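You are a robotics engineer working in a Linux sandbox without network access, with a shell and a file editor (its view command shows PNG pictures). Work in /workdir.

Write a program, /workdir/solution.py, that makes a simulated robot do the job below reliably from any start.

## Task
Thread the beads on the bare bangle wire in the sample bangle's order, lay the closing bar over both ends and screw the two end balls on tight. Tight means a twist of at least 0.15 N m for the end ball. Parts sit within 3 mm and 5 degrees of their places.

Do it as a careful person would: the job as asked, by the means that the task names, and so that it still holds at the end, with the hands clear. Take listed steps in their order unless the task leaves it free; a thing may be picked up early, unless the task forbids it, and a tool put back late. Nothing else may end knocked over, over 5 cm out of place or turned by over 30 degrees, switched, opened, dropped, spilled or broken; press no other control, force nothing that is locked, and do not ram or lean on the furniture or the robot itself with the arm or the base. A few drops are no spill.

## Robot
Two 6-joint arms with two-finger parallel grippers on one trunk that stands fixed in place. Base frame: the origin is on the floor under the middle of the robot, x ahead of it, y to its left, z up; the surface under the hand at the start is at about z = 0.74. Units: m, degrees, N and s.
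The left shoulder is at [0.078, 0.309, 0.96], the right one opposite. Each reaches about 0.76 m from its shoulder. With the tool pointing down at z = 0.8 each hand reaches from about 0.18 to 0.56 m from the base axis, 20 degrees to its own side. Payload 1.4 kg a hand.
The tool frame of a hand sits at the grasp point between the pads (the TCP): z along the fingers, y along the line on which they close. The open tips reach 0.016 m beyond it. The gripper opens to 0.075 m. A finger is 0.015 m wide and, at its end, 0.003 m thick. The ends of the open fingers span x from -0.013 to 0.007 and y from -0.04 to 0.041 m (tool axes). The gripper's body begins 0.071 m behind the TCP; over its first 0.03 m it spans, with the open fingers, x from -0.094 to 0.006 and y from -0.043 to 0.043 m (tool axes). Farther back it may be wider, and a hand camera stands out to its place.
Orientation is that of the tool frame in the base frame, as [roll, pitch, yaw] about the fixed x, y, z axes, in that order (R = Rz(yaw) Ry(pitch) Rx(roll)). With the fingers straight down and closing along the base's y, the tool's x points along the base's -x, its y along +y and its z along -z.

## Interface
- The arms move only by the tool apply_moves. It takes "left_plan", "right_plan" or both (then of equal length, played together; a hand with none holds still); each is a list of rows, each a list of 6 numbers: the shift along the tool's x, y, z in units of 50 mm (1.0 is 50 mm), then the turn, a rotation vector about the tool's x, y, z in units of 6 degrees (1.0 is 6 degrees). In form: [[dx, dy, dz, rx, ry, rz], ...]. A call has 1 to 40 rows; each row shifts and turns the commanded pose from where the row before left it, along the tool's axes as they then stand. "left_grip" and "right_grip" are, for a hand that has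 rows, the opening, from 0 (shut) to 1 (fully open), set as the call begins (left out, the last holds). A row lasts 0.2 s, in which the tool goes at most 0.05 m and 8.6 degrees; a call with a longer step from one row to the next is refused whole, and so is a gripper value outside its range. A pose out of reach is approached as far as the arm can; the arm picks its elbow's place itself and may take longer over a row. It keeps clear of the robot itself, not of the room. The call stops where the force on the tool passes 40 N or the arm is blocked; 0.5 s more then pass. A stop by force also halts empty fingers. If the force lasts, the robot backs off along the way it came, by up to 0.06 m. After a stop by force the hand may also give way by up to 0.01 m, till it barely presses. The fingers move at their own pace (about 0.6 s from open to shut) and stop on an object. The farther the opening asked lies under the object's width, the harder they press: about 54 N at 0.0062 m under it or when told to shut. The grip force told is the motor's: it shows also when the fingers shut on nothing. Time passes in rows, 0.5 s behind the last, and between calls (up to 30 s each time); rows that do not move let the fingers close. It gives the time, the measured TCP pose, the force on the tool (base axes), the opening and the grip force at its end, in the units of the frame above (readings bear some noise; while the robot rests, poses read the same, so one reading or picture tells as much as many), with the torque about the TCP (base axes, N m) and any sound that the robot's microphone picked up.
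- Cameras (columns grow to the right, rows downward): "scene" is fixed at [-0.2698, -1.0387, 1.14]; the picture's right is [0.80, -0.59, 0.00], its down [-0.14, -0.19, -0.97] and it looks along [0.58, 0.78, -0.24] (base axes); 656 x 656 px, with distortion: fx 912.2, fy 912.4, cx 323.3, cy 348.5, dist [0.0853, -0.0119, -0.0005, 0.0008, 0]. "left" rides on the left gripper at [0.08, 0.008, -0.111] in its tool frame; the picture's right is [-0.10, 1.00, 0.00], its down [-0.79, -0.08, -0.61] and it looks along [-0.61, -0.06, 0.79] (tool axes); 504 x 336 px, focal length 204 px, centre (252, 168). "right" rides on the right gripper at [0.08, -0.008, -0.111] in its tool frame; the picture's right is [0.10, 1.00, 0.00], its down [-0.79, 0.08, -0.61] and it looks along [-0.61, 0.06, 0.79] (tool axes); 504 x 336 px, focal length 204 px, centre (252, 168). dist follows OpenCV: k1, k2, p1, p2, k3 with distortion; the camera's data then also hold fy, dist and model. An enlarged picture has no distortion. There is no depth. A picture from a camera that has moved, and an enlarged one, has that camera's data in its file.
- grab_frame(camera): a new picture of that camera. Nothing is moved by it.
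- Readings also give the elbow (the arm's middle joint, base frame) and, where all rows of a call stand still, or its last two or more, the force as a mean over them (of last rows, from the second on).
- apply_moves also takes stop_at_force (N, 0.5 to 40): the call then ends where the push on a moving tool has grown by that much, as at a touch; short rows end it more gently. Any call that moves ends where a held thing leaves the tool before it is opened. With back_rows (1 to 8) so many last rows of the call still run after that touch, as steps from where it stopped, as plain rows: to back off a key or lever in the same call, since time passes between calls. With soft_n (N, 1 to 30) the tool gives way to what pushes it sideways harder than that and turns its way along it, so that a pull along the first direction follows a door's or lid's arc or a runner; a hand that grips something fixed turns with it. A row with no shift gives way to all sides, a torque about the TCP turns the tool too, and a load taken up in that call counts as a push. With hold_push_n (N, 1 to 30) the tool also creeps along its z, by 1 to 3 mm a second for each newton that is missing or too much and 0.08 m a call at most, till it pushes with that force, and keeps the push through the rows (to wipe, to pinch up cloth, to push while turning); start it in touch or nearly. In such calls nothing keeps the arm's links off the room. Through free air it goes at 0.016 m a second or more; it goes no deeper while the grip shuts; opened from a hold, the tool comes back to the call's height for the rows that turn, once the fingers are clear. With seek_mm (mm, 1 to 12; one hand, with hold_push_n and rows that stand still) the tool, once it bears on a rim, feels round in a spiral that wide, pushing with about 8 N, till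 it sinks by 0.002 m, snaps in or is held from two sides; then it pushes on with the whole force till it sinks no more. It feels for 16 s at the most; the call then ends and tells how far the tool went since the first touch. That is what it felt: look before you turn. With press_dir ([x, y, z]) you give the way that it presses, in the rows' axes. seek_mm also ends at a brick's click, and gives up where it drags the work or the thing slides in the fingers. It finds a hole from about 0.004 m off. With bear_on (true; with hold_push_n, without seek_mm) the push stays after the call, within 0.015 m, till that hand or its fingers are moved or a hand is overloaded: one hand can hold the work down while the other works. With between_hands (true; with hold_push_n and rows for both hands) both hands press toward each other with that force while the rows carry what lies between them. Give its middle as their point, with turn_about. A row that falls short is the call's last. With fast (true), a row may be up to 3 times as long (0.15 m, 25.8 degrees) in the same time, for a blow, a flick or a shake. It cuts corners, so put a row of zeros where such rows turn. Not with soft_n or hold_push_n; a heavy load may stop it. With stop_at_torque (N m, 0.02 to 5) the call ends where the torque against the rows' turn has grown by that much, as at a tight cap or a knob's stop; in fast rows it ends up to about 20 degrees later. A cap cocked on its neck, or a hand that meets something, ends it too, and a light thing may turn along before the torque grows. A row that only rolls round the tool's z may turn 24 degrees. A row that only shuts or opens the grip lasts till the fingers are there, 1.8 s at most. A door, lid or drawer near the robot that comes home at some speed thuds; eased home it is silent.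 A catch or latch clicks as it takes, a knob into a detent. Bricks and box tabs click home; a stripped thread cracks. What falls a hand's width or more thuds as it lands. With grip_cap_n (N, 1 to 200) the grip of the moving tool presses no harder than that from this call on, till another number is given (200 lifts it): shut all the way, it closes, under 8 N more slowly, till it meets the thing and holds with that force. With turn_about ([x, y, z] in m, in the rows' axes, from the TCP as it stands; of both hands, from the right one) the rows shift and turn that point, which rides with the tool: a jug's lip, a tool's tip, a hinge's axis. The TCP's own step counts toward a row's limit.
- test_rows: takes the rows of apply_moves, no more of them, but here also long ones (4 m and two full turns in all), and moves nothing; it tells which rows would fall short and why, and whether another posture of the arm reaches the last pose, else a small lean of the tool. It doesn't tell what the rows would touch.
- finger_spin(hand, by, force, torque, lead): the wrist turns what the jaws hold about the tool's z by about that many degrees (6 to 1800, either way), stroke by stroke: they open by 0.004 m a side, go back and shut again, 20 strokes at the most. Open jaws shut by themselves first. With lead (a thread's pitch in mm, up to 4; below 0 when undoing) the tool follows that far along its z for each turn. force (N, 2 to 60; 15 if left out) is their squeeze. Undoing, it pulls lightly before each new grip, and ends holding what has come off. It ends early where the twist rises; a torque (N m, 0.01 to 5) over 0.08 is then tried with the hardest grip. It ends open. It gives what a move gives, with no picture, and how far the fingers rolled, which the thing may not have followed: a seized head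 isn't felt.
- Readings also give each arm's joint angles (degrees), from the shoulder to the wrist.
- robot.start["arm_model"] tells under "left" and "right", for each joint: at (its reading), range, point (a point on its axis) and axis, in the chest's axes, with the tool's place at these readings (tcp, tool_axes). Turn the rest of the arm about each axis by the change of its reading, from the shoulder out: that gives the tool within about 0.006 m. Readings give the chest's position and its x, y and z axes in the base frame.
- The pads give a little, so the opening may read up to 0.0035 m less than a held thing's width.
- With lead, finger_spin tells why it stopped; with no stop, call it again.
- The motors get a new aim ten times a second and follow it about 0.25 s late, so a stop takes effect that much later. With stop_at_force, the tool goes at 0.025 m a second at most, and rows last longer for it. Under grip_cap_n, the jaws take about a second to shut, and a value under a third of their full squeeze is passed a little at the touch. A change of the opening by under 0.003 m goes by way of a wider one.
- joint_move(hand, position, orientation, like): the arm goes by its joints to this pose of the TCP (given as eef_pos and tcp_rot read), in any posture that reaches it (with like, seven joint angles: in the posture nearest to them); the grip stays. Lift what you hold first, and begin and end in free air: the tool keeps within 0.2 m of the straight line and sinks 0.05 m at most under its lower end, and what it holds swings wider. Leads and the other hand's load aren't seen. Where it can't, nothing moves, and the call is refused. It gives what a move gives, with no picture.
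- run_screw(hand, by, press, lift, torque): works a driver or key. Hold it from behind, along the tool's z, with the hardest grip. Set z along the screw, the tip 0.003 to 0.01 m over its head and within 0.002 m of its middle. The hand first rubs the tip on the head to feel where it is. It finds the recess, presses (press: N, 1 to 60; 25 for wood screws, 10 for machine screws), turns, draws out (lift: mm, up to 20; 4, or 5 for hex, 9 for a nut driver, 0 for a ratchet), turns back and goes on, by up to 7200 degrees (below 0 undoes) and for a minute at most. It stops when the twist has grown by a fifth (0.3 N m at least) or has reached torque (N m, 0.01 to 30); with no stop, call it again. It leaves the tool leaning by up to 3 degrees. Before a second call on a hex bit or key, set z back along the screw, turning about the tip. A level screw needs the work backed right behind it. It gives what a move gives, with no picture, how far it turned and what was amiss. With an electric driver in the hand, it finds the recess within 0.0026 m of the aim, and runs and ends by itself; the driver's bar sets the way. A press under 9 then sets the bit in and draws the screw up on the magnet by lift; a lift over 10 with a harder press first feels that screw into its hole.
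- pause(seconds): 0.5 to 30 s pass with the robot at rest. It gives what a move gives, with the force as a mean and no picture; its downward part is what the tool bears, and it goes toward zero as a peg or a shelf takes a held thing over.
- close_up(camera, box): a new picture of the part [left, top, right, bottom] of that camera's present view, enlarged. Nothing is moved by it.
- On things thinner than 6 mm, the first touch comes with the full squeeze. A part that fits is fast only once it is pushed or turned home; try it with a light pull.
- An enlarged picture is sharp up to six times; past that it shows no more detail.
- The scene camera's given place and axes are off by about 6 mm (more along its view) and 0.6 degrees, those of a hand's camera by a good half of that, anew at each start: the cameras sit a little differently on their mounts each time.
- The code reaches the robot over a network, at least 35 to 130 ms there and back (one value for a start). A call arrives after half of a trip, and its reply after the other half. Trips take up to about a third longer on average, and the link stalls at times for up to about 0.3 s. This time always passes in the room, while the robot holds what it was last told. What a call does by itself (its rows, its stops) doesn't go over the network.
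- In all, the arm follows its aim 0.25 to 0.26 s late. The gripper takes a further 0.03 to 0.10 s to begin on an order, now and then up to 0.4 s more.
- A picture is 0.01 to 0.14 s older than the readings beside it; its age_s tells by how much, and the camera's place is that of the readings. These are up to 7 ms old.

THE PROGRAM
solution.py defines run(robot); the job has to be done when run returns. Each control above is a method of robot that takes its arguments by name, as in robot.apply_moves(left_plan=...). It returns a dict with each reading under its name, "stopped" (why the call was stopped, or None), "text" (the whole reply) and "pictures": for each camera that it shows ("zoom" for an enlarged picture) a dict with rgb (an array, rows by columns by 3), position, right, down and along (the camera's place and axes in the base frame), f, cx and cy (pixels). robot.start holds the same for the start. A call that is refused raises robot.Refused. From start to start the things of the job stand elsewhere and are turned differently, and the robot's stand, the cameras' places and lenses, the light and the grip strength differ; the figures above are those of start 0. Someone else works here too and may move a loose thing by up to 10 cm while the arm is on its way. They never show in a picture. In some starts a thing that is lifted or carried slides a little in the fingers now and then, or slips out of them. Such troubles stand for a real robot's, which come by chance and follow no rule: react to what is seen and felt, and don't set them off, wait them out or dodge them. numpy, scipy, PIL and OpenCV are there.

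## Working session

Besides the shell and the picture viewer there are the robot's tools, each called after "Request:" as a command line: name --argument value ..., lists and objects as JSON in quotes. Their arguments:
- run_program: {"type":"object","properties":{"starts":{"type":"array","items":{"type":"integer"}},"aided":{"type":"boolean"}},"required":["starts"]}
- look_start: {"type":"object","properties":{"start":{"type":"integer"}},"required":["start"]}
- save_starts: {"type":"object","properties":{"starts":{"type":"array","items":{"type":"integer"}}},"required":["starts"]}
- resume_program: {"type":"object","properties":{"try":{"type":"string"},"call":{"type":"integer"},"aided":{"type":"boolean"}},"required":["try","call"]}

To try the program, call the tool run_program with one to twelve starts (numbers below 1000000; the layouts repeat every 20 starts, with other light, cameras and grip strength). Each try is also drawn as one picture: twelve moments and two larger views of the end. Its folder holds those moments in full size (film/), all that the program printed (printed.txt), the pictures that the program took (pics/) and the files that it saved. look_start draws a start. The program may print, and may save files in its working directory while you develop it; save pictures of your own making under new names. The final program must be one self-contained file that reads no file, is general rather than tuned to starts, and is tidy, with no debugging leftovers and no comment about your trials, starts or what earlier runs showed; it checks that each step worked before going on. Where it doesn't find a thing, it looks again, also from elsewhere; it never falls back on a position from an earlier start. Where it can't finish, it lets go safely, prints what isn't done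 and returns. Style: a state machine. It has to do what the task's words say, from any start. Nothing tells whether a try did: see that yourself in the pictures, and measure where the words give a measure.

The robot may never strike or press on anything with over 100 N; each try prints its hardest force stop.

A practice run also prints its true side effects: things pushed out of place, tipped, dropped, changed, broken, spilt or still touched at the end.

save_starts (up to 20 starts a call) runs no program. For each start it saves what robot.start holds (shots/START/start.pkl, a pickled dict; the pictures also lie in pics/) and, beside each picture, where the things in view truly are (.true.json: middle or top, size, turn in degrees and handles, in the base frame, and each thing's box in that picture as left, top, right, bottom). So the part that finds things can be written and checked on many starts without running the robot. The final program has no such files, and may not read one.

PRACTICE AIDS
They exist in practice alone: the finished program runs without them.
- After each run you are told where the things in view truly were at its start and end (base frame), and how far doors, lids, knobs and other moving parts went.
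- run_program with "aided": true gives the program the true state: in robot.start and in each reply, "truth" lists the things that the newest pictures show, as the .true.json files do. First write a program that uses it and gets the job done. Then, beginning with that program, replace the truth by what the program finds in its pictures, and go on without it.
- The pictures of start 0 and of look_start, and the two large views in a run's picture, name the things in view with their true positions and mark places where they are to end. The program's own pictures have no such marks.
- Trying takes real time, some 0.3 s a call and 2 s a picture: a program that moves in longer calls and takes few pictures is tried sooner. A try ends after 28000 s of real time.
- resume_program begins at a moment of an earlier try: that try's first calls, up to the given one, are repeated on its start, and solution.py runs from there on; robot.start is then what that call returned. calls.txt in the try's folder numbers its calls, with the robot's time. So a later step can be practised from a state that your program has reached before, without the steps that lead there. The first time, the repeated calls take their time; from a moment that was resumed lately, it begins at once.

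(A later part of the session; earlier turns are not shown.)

```bash
cd /workdir && ls && wc -l src/*.py && cat exp.py && cat dev.py
```

```text
an1.py
an10.py
an11.py
an12.py
an13.py
an14.py
an15.py
an16.py
an17.py
an18.py
an19.py
an2.py
an20.py
an21.py
an22.py
an23.py
an24.py
an25.py
an26.py
an27.py
an28.py
an29.py
an3.py
an30.py
an31.py
an32.py
an33.py
an34.py
an35.py
an36.py
an37.py
an38.py
an39.py
an4.py
an40.py
an41.py
an42.py
an43.py
an44.py
an45.py
an46.py
an5.py
an6.py
an7.py
an8.py
an9.py
build.py
core.py
dev.py
ed.py
exp.py
exp_old.py
exp_screw.py
exp_t.py
kin.py
lg.py
mkcache.py
mont.py
old
pics
resume.py
runs
shots
show.py
solution.py
src
start0
summ.py
sunk.py
tmp
vis.py
   96 src/00_base.py
  106 src/10_kin.py
  103 src/20_view.py
  102 src/30_round.py
  182 src/35_shape.py
  109 src/40_calib.py
  127 src/45_layout.py
  151 src/47_parts.py
  105 src/48_table.py
  125 src/50_arm.py
   60 src/60_survey.py
  161 src/65_plan.py
  445 src/80_job.py
 1872 total
def _stop(job, name):
    return name == 'measure_swing' or job.troubles > 7
STOP = _stop
def true_offset(job):
    t = job.arm.reading.get('truth')
    if not t: return None
    t = t['things'] if isinstance(t, dict) and 'things' in t else t
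    if isinstance(t, dict): t = [x for v in t.values() for x in (v['things'] if isinstance(v, dict) else v)]
    w = [x for x in t if 'bare bangle' in x['name']]
    if not w: return 'nowire'
    tip = np.r_[w[0]['centre'][:2], WIRE_TOP_Z] + job.bangle.end * 0.036 * level(90 + wrap(w[0]['yaw'] - 90, 180))
    b = min((x for x in t if 'bead' in x['name'] or 'ball' in x['name'] or 'closing' in x['name']), key=lambda x: norm(x['centre'] - tip))
    return local(upright(job.yaw, tip + job.part.height / 2 * UP), b['centre']) * 1e3, b.get('tilt')
_sunk = Job.sunk
def _sunk2(self, *a):
    r = _sunk(self)
    try: note('  true', *true_offset(self))
    except Exception as e: note('  true?', repr(e), str(self.arm.reading.get('truth'))[:200])
    return r
Job.sunk = _sunk2
_settle = Arm.settle
def _settle2(self, *a, **k):
    _settle(self, *a, **k)
    f = sys._getframe(1)
    if f.f_code.co_name in ('thread', 'start_ball'):
        note('  above'); f.f_locals['self'].sunk()
Arm.settle = _settle2
import pickle, time
np.set_printoptions(precision=2, suppress=True, linewidth=200, floatmode='fixed', sign=' ')
LOG = []
TEXT = open('trace.txt', 'w')
def note(*a):
    _print(f'[{len(LOG) - 1}]', *[round(float(x), 3) if isinstance(x, (float, np.floating)) else x for x in a], file=TEXT, flush=True)
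_print = print
def print(*a):
    note('##', *a); _print(*a)
def keep(tag, v, **kw):
    v.entry = dict(tag=tag, rgb=cv2.imencode('.jpg', v.rgb, [cv2.IMWRITE_JPEG_QUALITY, 98, cv2.IMWRITE_JPEG_SAMPLING_FACTOR, cv2.IMWRITE_JPEG_SAMPLING_FACTOR_444])[1], focal=v.focal, centre=v.centre, frame=v.frame, tool=getattr(v, 'tool', None),
                   tone=v.table_tone if hasattr(v, 'chain') else None, fits=[], **kw)
    LOG.append(v.entry)
    return v
def scene(robot, tag, X, size=0.035):
    p = robot.start['pictures']['scene']; v = View(p['rgb'], p['f'], [p['cx'], p['cy']], camera_pose(p))
    h = size * v.focal / norm(X - v.eye); u = np.clip(v.project(X), h, 656 - h)
    z = robot.close_up(camera='scene', box=[float(a) for a in np.r_[u - h, u + h]])['pictures']['zoom']
    return keep('S ' + tag, View(z['rgb'], z['f'], [z['cx'], z['cy']], camera_pose(z)))
import sys
def _caller():
    f = sys._getframe(2)
    while f.f_code.co_name in ('look_at', '<listcomp>', '<genexpr>', '<lambda>'): f = f.f_back
    return f.f_code.co_name
_look = Arm.look
def _look2(self, box):
    return keep(self.side[0] + ' ' + _caller(), _look(self, box), joints=self.joints, width=self.width, side=self.side)
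Arm.look = _look2
_fit = Edges.fit
def _fit2(self, shape, frame, **kw):
    f = _fit(self, shape, frame, **kw)
    name = ([k for k in ('BEAD', 'BALL', 'BAR', 'WIRE_END', 'BALL_MOUTH') if globals()[k] is shape] + ['JOINED'])[0]
    if hasattr(self.view, 'entry') and name != 'BALL_MOUTH':
        e = self.view.entry
        e['fits'].append((name, e['frame'] @ np.linalg.inv(self.view.frame) @ f.frame, f.support))
        if f.support >= max(s for n, _, s in e['fits'] if n == name):
            e.setdefault('dots', {})[name] = (f.support, self.view.project(place(f.frame, shape.points[shape.seen_from(local(f.frame, self.view.eye))])).astype(np.float32))
    return f
Edges.fit = _fit2
MOVES = []
_move = Arm.move
def _move2(self, *goals, **kw):
    q0 = self.joints; b = self.bias.copy()
    r = _move(self, *goals, **kw)
    MOVES.append((self.side, len(goals), kw.get('free', True), q0, self.solve(goals[-1], self.joints)[0], self.joints, b, (self.here - goals[-1])[:3, 3]))
    extra = [l for l in self.reading['text'].split('\n') if l and not l.startswith(('clock', 'left_', 'right_', 'chest', 'left joints', 'right joints', 'stops so far'))]
    if extra: note('!!', _caller(), ' | '.join(extra)[:200])
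    return r
Arm.move = _move2
import functools, base64, traceback
CALLS = [0]
class Counted:
    def __init__(self, robot): self._r = robot; self.start = robot.start; self.Refused = robot.Refused
    def __getattr__(self, k):
        f = getattr(self._r, k)
        def g(**kw):
            CALLS[0] += 1
            return f(**kw)
        return g
def plain(x, seen):
    if isinstance(x, Arm): return ('@arm', x.side)
    if type(x).__name__ in ('Part', 'Block', 'Bangle', 'Table', 'Grasp', 'Swing'):
        if id(x) in seen: return ('@ref', id(x))
        seen.add(id(x)); return ('@obj', type(x).__name__, id(x), {k: plain(v, seen) for k, v in vars(x).items()})
    if isinstance(x, list): return [plain(v, seen) for v in x]
    return x
def unplain(x, job, seen):
    if isinstance(x, list): return [unplain(v, job, seen) for v in x]
    if isinstance(x, tuple) and len(x) and isinstance(x[0], str) and x[0].startswith('@'):
        if x[0] == '@arm': return [a for a in job.arms if a.side == x[1]][0]
        if x[0] == '@ref': return seen[x[1]]
        o = seen[x[2]] = object.__new__(globals()[x[1]])
        for k, v in x[3].items(): vars(o)[k] = unplain(v, job, seen)
        return o
    return x
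SNAPS = []
ARM_KEYS = ('errors', 'table_tone', 'aim', 'bias', 'doubt', 'opening', 'given_mount', 'zero', 'points', 'axes', 'tool', 'foot')
def snap(job, name):
    seen = set()
    pic = {k: (v if k != 'rgb' else v.shape) for k, v in job.arms[0].picture.items()}, {k: (v if k != 'rgb' else v.shape) for k, v in job.arms[1].picture.items()}
    SNAPS.append((CALLS[0], name, pickle.dumps(dict(state=name, pic=pic, job={k: plain(v, seen) for k, v in vars(job).items() if k not in ('robot', 'arms') and not callable(v)}, arms=[{k: getattr(a, k) for k in ARM_KEYS} for a in job.arms]))))
T0 = time.time()
def traced(f):
    @functools.wraps(f)
    def g(self):
        if sys._getframe(1).f_code.co_name == 'run':
            note('>>', f.__name__, f'call {CALLS[0]} snap {len(SNAPS)} t={self.arm.reading["clock"]:.0f} real={time.time() - T0:.0f}', self.bangle.count if self.bangle else '')
            snap(self, f.__name__)
            if STOP(self, f.__name__): return None
        return f(self)
    return g
STOP = lambda job, name: False
RESUME = None
def run(robot):
    for k, f in list(vars(Job).items()):
        if callable(f) and f.__code__.co_argcount == 1 and not f.__code__.co_flags & 12: setattr(Job, k, traced(f))
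    robot = Counted(robot)
    try:
        if RESUME:
            d = pickle.loads(base64.b64decode(RESUME)); seen = {}
            robot.start = dict(robot.start, pictures={s: dict(p, rgb=np.zeros(p['rgb'], np.uint8)) for s, p in zip(('left', 'right'), d['pic'])})
            if 'left_eef_pos' not in robot.start: robot.start = dict(robot.pause(seconds=0.5), arm_model=robot.start['arm_model'], pictures=robot.start['pictures'])
            job = Job(robot)
            for a, v in zip(job.arms, d['arms']): vars(a).update(v)
            for k, v in d['job'].items(): setattr(job, k, unplain(v, job, seen))
            job.run(getattr(job, globals().get('STATE') or d['state']))
        else:
            job = Job(robot); job.run(job.survey)
    except Exception:
        print('\n'.join(l[:160] for l in traceback.format_exc().split('\n') if '^^' not in l)[-900:])
    finally:
        pickle.dump(MOVES, open('moves.pkl', 'wb'))
        pickle.dump(LOG, open('log.pkl', 'wb'))
        pickle.dump(SNAPS, open('snaps.pkl', 'wb'))

HANDS = np.array([[0.2829, 0.4316, 1.0017, 0.3206, -0.2312, 1.0036], [0.2829, 0.4341, 1.0008, 0.2953, -0.1559, 1.0034], [0.2806, 0.1823, 1.0034, 0.2712, -0.4457, 1.0021], [0.3076, 0.2408, 1.0039, 0.2865, -0.4233, 1.0025], [0.2194, 0.5041, 1.0032, 0.2653, -0.0615, 1.0036], [0.2902, 0.4146, 1.0023, 0.3196, -0.2734, 1.0054], [0.2741, 0.4441, 1.0015, 0.2989, -0.155, 1.0053], [0.2792, 0.4407, 1.0045, 0.2907, -0.1678, 1.0031], [0.2642, 0.0732, 1.0038, 0.2852, -0.1736, 1.0036], [0.2795, 0.437, 1.0024, 0.2407, -0.4864, 1.0034], [0.2498, 0.4748, 1.0281, 0.2609, -0.0829, 1.0257], [0.2999, 0.2563, 1.0251, 0.2634, -0.0705, 1.0037], [0.3077, 0.1284, 1.0039, 0.2639, -0.4654, 1.0052], [0.259, 0.4629, 1.0012, 0.3018, -0.1425, 1.0036], [0.3186, 0.2332, 1.0038, 0.2832, -0.431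, 1.0028], [0.262, 0.0826, 1.0038, 0.2704, -0.1964, 1.0344], [0.326, 0.2243, 1.0036, 0.269, -0.0633, 1.0028], [0.2696, 0.4523, 1.0028, 0.2533, -0.4723, 1.0305], [0.2765, 0.4382, 1.0004, 0.322, -0.2283, 1.0037], [0.3085, 0.1328, 1.0038, 0.3016, -0.1421, 1.0032]])
def layout(job): return -1 if RESUME else int(norm(HANDS - np.r_[job.robot.start['left_eef_pos'], job.robot.start['right_eef_pos']]).argmin())
```

```bash
cd /workdir && cat src/80_job.py | head -520
```

```text
# ---------------------------------------------------------------- the job

CARRY_GRIP_N = 25
TURNING_GRIP_N = 30
FULL_GRIP_N = 200
RELEASE_OPENING = 0.028
SWING_OPENING = 0.034
SEAT_TWIST_NM = 0.1
TIGHTENING_TWIST_NM = 0.2
PROOF_TWIST_NM = 0.17
MOST_TURNS = 12
SURVEY_SWINGS = (0, 25, -12, 50)
TROUBLES_A_STEP = 14


class Job:
    """The state machine. Each state is a method that does one step, checks it and returns the next state."""

    def __init__(self, robot):
        shared = {'reading': robot.start}
        self.robot, self.table = robot, Table()
        self.arms = [Arm(robot, side, shared) for side in ('left', 'right')]
        self.part = self.grasp = self.yaw = self.swing = self.failed = None
        self.holding = self.calibrated = False
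        self.troubles = self.surveys = self.turned = 0

    @property
    def bangle(self):
        return self.table.bangle

    def run(self, state):
        while state:
            try:
                state = state()
            except (Trouble, self.robot.Refused) as trouble:
                print(f'{state.__name__}: {trouble}')
                self.failed, self.troubles = state.__name__, self.troubles + 1
                state = self.recover if self.troubles <= TROUBLES_A_STEP else self.give_up

    # ---- helpers

    def travel(self, arm, goal, opening=None):
        """Take a hand through free air to a goal, with the other one out of its way."""
        if arm is not self.arm:
            self.travel(self.arm, park_pose(self.arm))
            self.arm = arm
        load = None
        if self.holding:
            ends = BAR_HOLES if self.part.kind == 'bar' else np.zeros((1, 3))
            load = np.c_[place(self.grasp.frame, ends), np.full(len(ends), 0.01)]
        way = way_to(arm, goal, self.table, load)
        legs = [way[:1], way[1:]] if way[0][2, 3] - arm.here[2, 3] > 0.015 else [way]
        legs = legs + [[goal]] if way[-1][2, 3] - goal[2, 3] > 0.015 else legs[:-1] + [legs[-1] + [goal]]
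        for leg in legs:
            arm.move(*leg, opening=opening, rest=1)

    def let_go(self):
        self.arm.grip(RELEASE_OPENING)
        self.holding = False
        self.arm.nudge(0.03 * UP, step=0.01)

    def lay_down(self, regrasp):
        arm, goal = self.arm, plan_set_down(self.arms, self.table, self.grasp, regrasp)
        self.travel(arm, shifted(goal, 0.03 * UP))
        arm.settle(shifted(goal, 0.009 * UP), 0.003)
        arm.move(shifted(goal, -0.002 * UP), step=0.003, rest=1, free=False)
        self.part.frame, self.part.tried = self.grasp.held_at, []
        note('set', (arm.here - goal)[:3, 3] * 1e3)
        self.table.parts.append(self.part)
        self.let_go()

    def see_held(self, view, reach):
        """Find the part between the fingers, where it may have slid or tipped. A ball may also be the wrong way up."""
        expected, shape = self.grasp.held_at, self.part.shape
        if self.part.kind == 'bar':
            size, pixel, tips, leeway = 0.056, 0.0002, (0, -4, 4, -8, 8), dict(depth=0.002, tilt=3, spin=5)
        elif self.part.is_bead:
            size, pixel, tips, leeway = 0.0135, 0.00012, range(-36, 37, 9), dict(depth=3e-5, tilt=3)
        else:
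            size, pixel, tips, leeway = 0.0135, 0.00012, (0, -12, 12, -24, 24, 180), dict(depth=3e-5)
        edges = Edges(view, expected[:3, 3], size + reach, pixel)
        fits = {tip: edges.find(shape, [expected @ upright(0, np.zeros(3), tip)], reach, **leeway) for tip in tips}
        fit = fits[max(tips, key=lambda tip: fits[tip].support + 0.1 * (tip == 0))]
        note('held', fit.support, local(self.arm.here, fit.position) * 1e3, np.degrees(turn_vector(expected[:3, :3].T @ fit.frame[:3, :3])), self.arm.width)
        if fit.support < 0.35 or self.arm.width < 0.008:
            raise Trouble(f'the {self.part} is not in the fingers as it was')
        self.grasp.saw(np.linalg.inv(self.arm.here) @ fit.frame)

    def bangle_views(self, turns):
        """Pictures from before the bangle, each after the bangle has been found in it anew."""
        arms = sorted(self.arms, key=lambda a: a is not self.arm)[:2 - self.holding]
        for arm, goal in itertools.islice(front_poses(arms, self.bangle, 30), 2):
            self.travel(arm, goal, None if self.holding else FULL_OPENING)
            view = arm.look_at(self.bangle.corners)
            if self.bangle.find(view, turns):
                yield view

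    def is_on(self, view):
        """Whether a picture of the bangle shows the next part in its place."""
        wanted = self.bangle.part_at(self.bangle.count)
        size, pixel, reach = {'bar': (0.06, 0.0003, 0.003), 'ball': (0.02, 0.0002, 0.006)}.get(wanted.kind, (0.0175, 0.0002, 0.003))
        fit = Edges(view, wanted.position, size, pixel).find(wanted.shape, [wanted.frame], reach, depth=1e-4, tilt=3)
        note('check', wanted, fit.support, (fit.position - wanted.position) * 1e3, Part(wanted.kind, fit.frame).kind_in(view))
        return fit.support > 0.4 and (not wanted.is_bead or Part(wanted.kind, fit.frame).kind_in(view) == wanted.kind)

    def over_wire(self, height, ahead, turned=0.0):
        """The tool pose with the underside of the held part so high over the wire's end."""
        shift = (self.part.height / 2 + height) * UP + ahead * level(self.yaw)
        return self.grasp.tool_for(self.yaw + turned, self.bangle.tip(self.bangle.end) + shift)

    def sunk(self):
        """How far the held part has gone down over the wire's end."""
        note('  sunk', local(upright(self.yaw, self.bangle.tip(self.bangle.end) + self.part.height / 2 * UP), self.grasp.held_at[:3, 3]) * 1e3)
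        return self.bangle.middle[2] + self.part.height / 2 - self.grasp.held_at[2, 3]

    def swing_to(self, yaw, above=0.004):
        """Swing the open hand round the ball to a heading, and find the ball from there."""
        arm, swing = self.arm, self.swing
        now = heading(-arm.here[:3, 0])
        eased = (1 - np.cos(np.linspace(0, np.pi, 3 + int(abs(yaw - now) / 14))[1:])) / 2
        arm.move(*[swing.tool_at(now + t * (yaw - now), above) for t in eased], swing=24, rest=1, fast=True)
        ball = swing.ball_at(yaw)
        fit = Edges(arm.look_at(ball), ball, 0.022, 0.00012).find(BALL, [upright(0, ball)], 0.008, depth=0.004, tilt=2)
        note('  ball', fit.support, fit.position * 1e3, (fit.position - ball) * 1e3, local(arm.here, fit.position) * 1e3)
        if fit.support < 0.4:
            raise Trouble('the end ball is not on the wire')
        swing.saw(yaw, fit.position)

    def stroke(self, span, pace, squeeze, twist):
        """Grip the ball and turn it by a span, at a pace (degrees a row). Returns whether it met that twist."""
        arm, swing = self.arm, self.swing
        first = min(swing.first, (swing.first + swing.last + span) / 2)
        self.swing_to(first)
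        arm.settle(swing.tool_at(first), 0.0015)
        point = local(arm.here, swing.ball_at(first)) * [1, 0, 1]
        arm.grip(0.0, grip_cap_n=squeeze)
        if arm.width < 0.012:
            raise Trouble('the fingers missed the end ball')
        yaws = np.arange(first - pace, max(first - span, swing.last) - 0.1, -pace)
        stopped = arm.move(*[swing.tool_at(yaw, point=point) for yaw in yaws], swing=8.5, free=False, stop_at_torque=twist)
        held = arm.width > 0.012
        self.turned += first - heading(-arm.here[:3, 0])
        r = arm.reading; F, M = np.array(r[arm.side + '_force']), np.array(r[arm.side + '_moment']); ball = swing.ball_at(heading(-arm.here[:3, 0]))
        note('stroke', twist, round(first - heading(-arm.here[:3, 0]), 1), round(self.turned), (place(arm.here, point) - ball) * 1e3, F, (M + np.cross(arm.here[:3, 3] - ball, F))[2], arm.width)
        arm.grip(SWING_OPENING)
        if not held:
            raise Trouble('the fingers came off the end ball')
        return stopped

    # ---- states

    def survey(self):
        """Look over the whole table, each time from elsewhere. The first pictures also tell how the arms' readings are off."""
        swing = SURVEY_SWINGS[self.surveys % len(SURVEY_SWINGS)]
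        self.surveys += 1
        if self.bangle:
            self.travel(self.arm, park_pose(self.arm))
        views = survey_views(self.arms, swing)
        sightings = [seen for view in views for seen in sight_round_parts(view)]
        if not self.calibrated:
            calibrate(views, sightings, FULL_OPENING)
            self.calibrated = True
        top = TopView(views, FULL_OPENING)
        if not (swing and self.bangle):
            self.table.find_fixtures(top)
            self.table.parts = []
        self.table.find_parts(top, sightings)
        return self.find_wire

    def find_wire(self):
        """Find the bangle that is being made, and go on from what is on it and in the hand."""
        view = next(self.bangle_views(range(-60, 61, 4)), None)
        if view is None:
            raise Trouble('the wire is not in sight')
        if not self.table.sample.count:
            return self.read_sample
        if self.holding:
            return self.lift
        if self.is_on(view):
            return self.measure_swing if self.bangle.next.kind == 'ball' else self.advance
        return self.choose

    def read_sample(self):
        """Read the order of the beads off the sample."""
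        sample_bangle = Bangle(self.table.sample.frame)
        sample_bangle.count = len(sample_bangle.places)
        for arm, goal in itertools.islice(front_poses(self.arms, sample_bangle, 48), 4):
            self.travel(arm, goal)
            view = arm.look_at(sample_bangle.corners, 0.02)
            found = sample_bangle.find(view, range(-15, 16, 5))
            kinds = [sample_bangle.part_at(i).kind_in(view) for i in range(2 * len(BEAD_PLACES))]
            note('sample', kinds)
            if found and all(kinds):
                for bead, kind in zip(self.bangle.places, kinds):
                    bead.kind = 'yellow' if kind == 'ball' else kind
                self.table.sample = sample_bangle
                return self.choose
        raise Trouble('the sample cannot be read')

    def choose(self):
        """Choose the part that goes on next: for each end, the one that lies most to its side."""
        fitting = [part for part in self.table.parts if part.kind == self.bangle.next.kind]
        if not fitting:
            raise Trouble(f'no {self.bangle.next} is in sight')
        if self.part not in fitting or self.troubles % 4 == 3:
            self.part = max(fitting, key=lambda part: self.bangle.end * part.position[1] - (part is self.part))
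        return self.inspect_bar if self.part.kind == 'bar' else self.inspect

    def inspect(self):
        """Look closely at a round part: is it still there, and how does it lie?"""
        part, found = self.part, []
        for elevations in ((58, 70, 50, 40, 33), (80, 70, 45, 36)):
            for arm, goal in itertools.islice(view_poses(self.arms, self.table, part, elevations), 1):
                self.travel(arm, goal, FULL_OPENING)
                view = arm.look_at(part.position, 0.04)
                found += [(view, point) for kind, point in self.table.update(view, part.position, 0.03)
                          if kind == part.kind and norm(point - part.position) < 0.012][:1]
            if part.is_bead or not found:
                break
        support = part.fit_lie(found) if found else 0
        note('inspect', part, support, part.position * 1e3, part.frame[:3, 2])
        self.table.parts = [other for other in self.table.parts if other is not part] + [part] * (support > 0.4)
        if support > 0.4:
            return self.plan
        self.table.update(self.arm.look_at(part.position, 0.12), part.position, 0)
        raise Trouble(f'the {part} is not where it was')

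    def inspect_bar(self):
        bar = self.part
        for arm, goal in itertools.islice(view_poses(self.arms, self.table, bar, (58, 70, 45)), 3):
            self.travel(arm, goal, FULL_OPENING)
            view = arm.look_at(bar.position, 0.06)
            sight = bar.position - view.eye
            guesses = [upright(heading(bar.frame[:3, 0]) + angle, meet_level(view.eye, sight, z))
                       for angle in range(-8, 9, 2) for z in np.arange(TABLE_Z, BAR_REST_Z + 0.006, 0.005)]
            fit = Edges(view, bar.position, 0.07, 0.0003).find(BAR, guesses, 0.012, keep=2, spin=5)
            note('bar', fit.support, fit.position * 1e3, heading(fit.frame[:3, 0]))
            if fit.support > 0.45:
                bar.frame = upright(heading(fit.frame[:3, 0]), fit.position)
                return self.plan
        self.table.parts.remove(bar)
        raise Trouble('the closing bar is not where it was')

    def plan(self):
        self.grasp = plan_grasp(self.arms, self.table, self.part)
        return self.pick if self.grasp else self.drag

    def drag(self):
        """Draw a part that cannot be grasped nearer, with a fingertip on its top."""
        part = self.part
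        arm, goal, shift = plan_drag(self.arms, self.table, part)
        note('drag', arm.side, Rotation.from_matrix(goal[:3, :3]).as_euler('ZYZ', degrees=True))
        self.travel(arm, shifted(goal, 0.035 * UP + shift / 2), FULL_OPENING)
        arm.settle(shifted(goal, 0.012 * UP), 0.002)
        arm.grip(FULL_OPENING)
        fit = Edges(arm.look_at(part.position), part.position, 0.024).find(part.shape, [part.frame], 0.01, tilt=3)
        note('  fit', fit.support, (fit.position - part.position) * 1e3)
        if fit.support < 0.4:
            raise Trouble(f'the {part} is not where it was')
        goal = shifted(goal, fit.position - part.position)
        arm.settle(shifted(goal, 0.004 * UP), 0.001)
        arm.move(shifted(goal, -0.001 * UP), step=0.003, rest=1, free=False, press=1)
        arm.look_at(part.position); note('  on', (arm.here - goal)[:3, 3] * 1e3)
        arm.move(*[shifted(goal, t * shift - 0.001 * UP) for t in np.linspace(0.1, 1, 10)], rest=1, free=False, press=1)
        arm.look_at(part.position + shift, 0.04); note('  off', (arm.here - shifted(goal, shift))[:3, 3] * 1e3)
        arm.nudge(0.02 * UP, step=0.005)
        part.frame = shifted(part.frame, shift)
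        return self.choose

    def pick(self):
        """Go down on the part, led by the hand's camera, and shut the fingers."""
        arm, part, grasp = self.grasp.arm, self.part, self.grasp
        part.tried.append(grasp.rotation)
        note('pick', arm.side, Rotation.from_matrix(grasp.rotation).as_euler('ZYZ', degrees=True), grasp.point * 1e3, grasp.opening)
        size, pixel, spin = (0.056, 0.0002, 3) if part.kind == 'bar' else (0.0135, 0.0001, 0.01)
        self.travel(arm, pose_with(grasp.rotation, grasp.point, part.position + 0.03 * UP), grasp.opening)
        for reach, height in ((0.008, 0.012), (0.004, 0.0), (0.004, None)):
            view = arm.look_at(place(part.frame, part.shape.points), 0.01)
            fit = Edges(view, part.position, size + reach, pixel).find(part.shape, [part.frame], reach, tilt=3, spin=spin)
            note('  fit', fit.support, (fit.position - part.position) * 1e3, local(arm.here, fit.position) * 1e3, np.degrees(turn_vector(fit.frame[:3, :3] @ part.frame[:3, :3].T)))
            if fit.support > 0.4:
                part.frame = fit.frame if part.kind == 'bar' else pose(part.frame[:3, :3], fit.position)
            elif reach > 0.005:
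                raise Trouble(f'the {part} is not where it was')
            if height is not None:
                arm.settle(pose_with(grasp.rotation, grasp.point, part.position + height * UP), 0.003 if height else 0.001)
        if part.depth < 0.005:
            arm.move(pose_with(grasp.rotation, grasp.point, part.position - 0.001 * UP), free=False, press=1.5)
        arm.grip(0.0, grip_cap_n=CARRY_GRIP_N)
        grasp.saw(np.linalg.inv(arm.here) @ part.frame)
        if arm.width < 0.008:
            raise Trouble(f'the fingers missed the {part}')
        self.holding = True
        self.table.parts.remove(part)
        return self.lift

    def lift(self):
        self.travel(self.arm, self.arm.true(self.arm.solve(shifted(self.arm.here, 0.035 * UP), self.arm.joints, 0.012)[0]))
        self.see_held(self.arm.look_at(place(self.grasp.held_at, self.part.shape.points), 0.01), 0.005)
        self.yaw = self.grasp.delivery(self.bangle)
        return self.set_down if self.yaw is None else self.line_up

    def set_down(self):
        """Lay the part on a free spot, turned so that it can be taken better."""
        self.lay_down(regrasp=True)
        return self.survey if self.failed == 'find_wire' else self.choose

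    def line_up(self):
        """Bring the part over the wire, and find both by the hand's camera."""
        arm, grasp, bangle = self.arm, self.grasp, self.bangle
        is_bar = self.part.kind == 'bar'
        over = self.part.height / 2 * UP - 0.018 * is_bar * level(bangle.yaw)
        self.travel(arm, grasp.tool_for(self.yaw, bangle.tip(bangle.end) + over + 0.018 * UP))
        for reach, gap in ((0.009, 0.008), (0.005, None)):
            body = place(grasp.held_at, self.part.shape.points)
            if self.part.is_bead:
                view = arm.look_at([bangle.tip(1), bangle.tip(-1), *body], reach + 0.008)
                found = bangle.find_end(view, reach, [body])
            else:
                view = arm.look_at([bangle.tip(1) - 0.04 * UP, bangle.tip(-1) - 0.04 * UP, *body], reach + 0.008)
                found = bangle.find(view, range(-4, 5, 4))
            if not found:
                raise Trouble('the wire is not where it was')
            self.see_held(view, 0.004)
            self.yaw += is_bar * wrap(bangle.yaw + 90 - self.yaw, 180)
            if gap:
                arm.settle(grasp.tool_for(self.yaw, bangle.tip(bangle.end) + over + gap * UP), 0.002)
        return self.start_ball if self.part.kind == 'ball' else self.thread

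    def thread(self):
        """Lower a bead or the bar on the wire. If it lands on the tip, slide it along the line of sight till it sinks."""
        arm = self.arm
        for first, last in ((-0.0013, 0.003), (-0.0035, 0.0)) if self.part.is_bead else ((0.001, 0.009), (-0.005, 0.002)):
            arm.settle(self.over_wire(0.002, first), 0.0008)
            for ahead in np.arange(first, last, 0.0015):
                arm.move(self.over_wire(-0.008, ahead), step=0.003, rest=1, free=False)
                if 0.003 < self.sunk() < 0.0075:
                    arm.move(self.over_wire(-0.012, ahead), step=0.003, rest=1, free=False)
                if self.sunk() > 0.0065:
                    self.let_go()
                    return self.check
            arm.move(self.over_wire(0.003, last), step=0.004, free=False)
        raise Trouble(f'the {self.part} does not go on the wire')

    def start_ball(self):
        """Press the ball lightly on the thread and turn it in. It has caught if it withstands a light pull."""
        arm, ahead = self.arm, (-0.0005, -0.002, 0.001)[self.troubles % 3]
        arm.settle(self.over_wire(0.002, ahead), 0.0006)
        arm.move(self.over_wire(-0.0015, ahead), step=0.002, rest=1, free=False, press=1.0)
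        self.sunk()
        arm.move(*[self.over_wire(-0.0015, ahead, -angle) for angle in range(5, 46, 5)], rest=1, free=False, press=2.0)
        self.sunk()
        arm.move(self.over_wire(0.0055, ahead, -45), step=0.003, rest=1, free=False)
        if self.sunk() < -0.003:
            raise Trouble('the end ball has not caught the thread')
        self.let_go()
        return self.measure_swing

    def measure_swing(self):
        """Find the ball from the end, the middle and the start of the hand's swing round it."""
        swing = self.swing = Swing(self.arms, self.bangle.tip(self.bangle.end) + 0.006 * UP)
        note('strokes', swing.arm.side, swing.first, swing.last)
        self.travel(swing.arm, swing.tool_at(swing.last, 0.014), SWING_OPENING)
        yaws, seen = np.linspace(swing.last, swing.first, 3), []
        for yaw, above in zip(yaws, (0.01, 0.004, 0.004)):
            self.swing_to(yaw, above)
            seen.append(swing.ball_at(yaw))
        swing.curve, self.turned = np.polyfit(yaws, seen, 2), 0
        return self.run_down

    def run_down(self):
        """Turn the ball down its thread in long strokes, till it meets its seat."""
        if self.turned > 360 * MOST_TURNS:
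            raise Trouble('the end ball does not come to its seat')
        return self.tighten if self.stroke(180, 8, TURNING_GRIP_N, SEAT_TWIST_NM) else self.run_down

    def tighten(self):
        """Turn the ball tight, slowly. It is tight if it then withstands the proof twist under a new grip."""
        self.stroke(15, 1.5, FULL_GRIP_N, TIGHTENING_TWIST_NM)
        if not self.stroke(12, 1.5, FULL_GRIP_N, PROOF_TWIST_NM):
            return self.run_down
        self.arm.nudge(0.03 * UP, step=0.01)
        return self.check

    def check(self):
        """See whether the part has come to rest in its place."""
        if not any(self.is_on(view) for view in self.bangle_views(range(-12, 13, 4))):
            raise Trouble(f'the {self.bangle.next} is not on the bangle')
        return self.advance

    def advance(self):
        self.bangle.count += 1
        self.troubles, self.surveys, self.failed = 0, 0, None
        return self.choose if self.bangle.count < len(self.bangle.places) else self.finish

    def recover(self):
        """Back off, and look again at whatever the failed step has left in doubt."""
        if self.holding and self.arm.width > 0.008:
            self.arm.nudge(0.015 * UP, step=0.005, free=False)
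            if self.failed == 'find_wire' or self.troubles % 4 == 0:
                return self.set_down
            return self.find_wire if self.failed == 'line_up' else self.lift
        if self.holding:
            self.part.frame = upright(heading(self.grasp.held_at[:3, 0]), [*self.grasp.held_at[:2, 3], TABLE_Z + RADIUS])
            self.table.parts.append(self.part)
        self.let_go()
        if not self.bangle or self.failed in ('survey', 'find_wire', 'read_sample', 'choose', 'check'):
            return self.survey
        return self.choose if self.failed in ('inspect', 'inspect_bar', 'drag', 'pick', 'lift', 'set_down') else self.find_wire

    def give_up(self):
        """Put down what is in the hand, take the hands away and tell what is left to do."""
        try:
            if self.holding:
                self.lay_down(regrasp=False)
            else:
                self.let_go()
            if self.bangle:
                self.travel(self.arm, park_pose(self.arm))
        except (Trouble, self.robot.Refused) as trouble:
            print(f'The hand is not clear: {trouble}')
        if self.bangle and self.table.sample.count:
            print('Not done:', ', '.join(str(part) for part in self.bangle.places[self.bangle.count:]))
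        else:
            print('Not done: the beads, the closing bar and the end balls')

    def finish(self):
        """Compare the bangle with the sample once more, and take the hands away."""
        arms = sorted(self.arms, key=lambda a: a is not self.arm)
        doubtful = set(range(2 * len(BEAD_PLACES)))
        for arm, goal in itertools.islice(front_poses(arms, self.bangle, 48), 2):
            if doubtful:
                self.travel(arm, goal, FULL_OPENING)
                view = arm.look_at(self.bangle.corners)
                self.bangle.find(view, range(-12, 13, 4))
                doubtful = {i for i in doubtful if self.bangle.part_at(i).kind_in(view) != self.bangle.places[i].kind}
        self.travel(self.arm, park_pose(self.arm))
        print(f'All parts are on, but {len(doubtful)} beads do not look like the sample' if doubtful else
              'Done: the beads match the sample, the bar is on and both end balls are tight')


def run(robot):
    job = Job(robot)
    job.run(job.survey)
```

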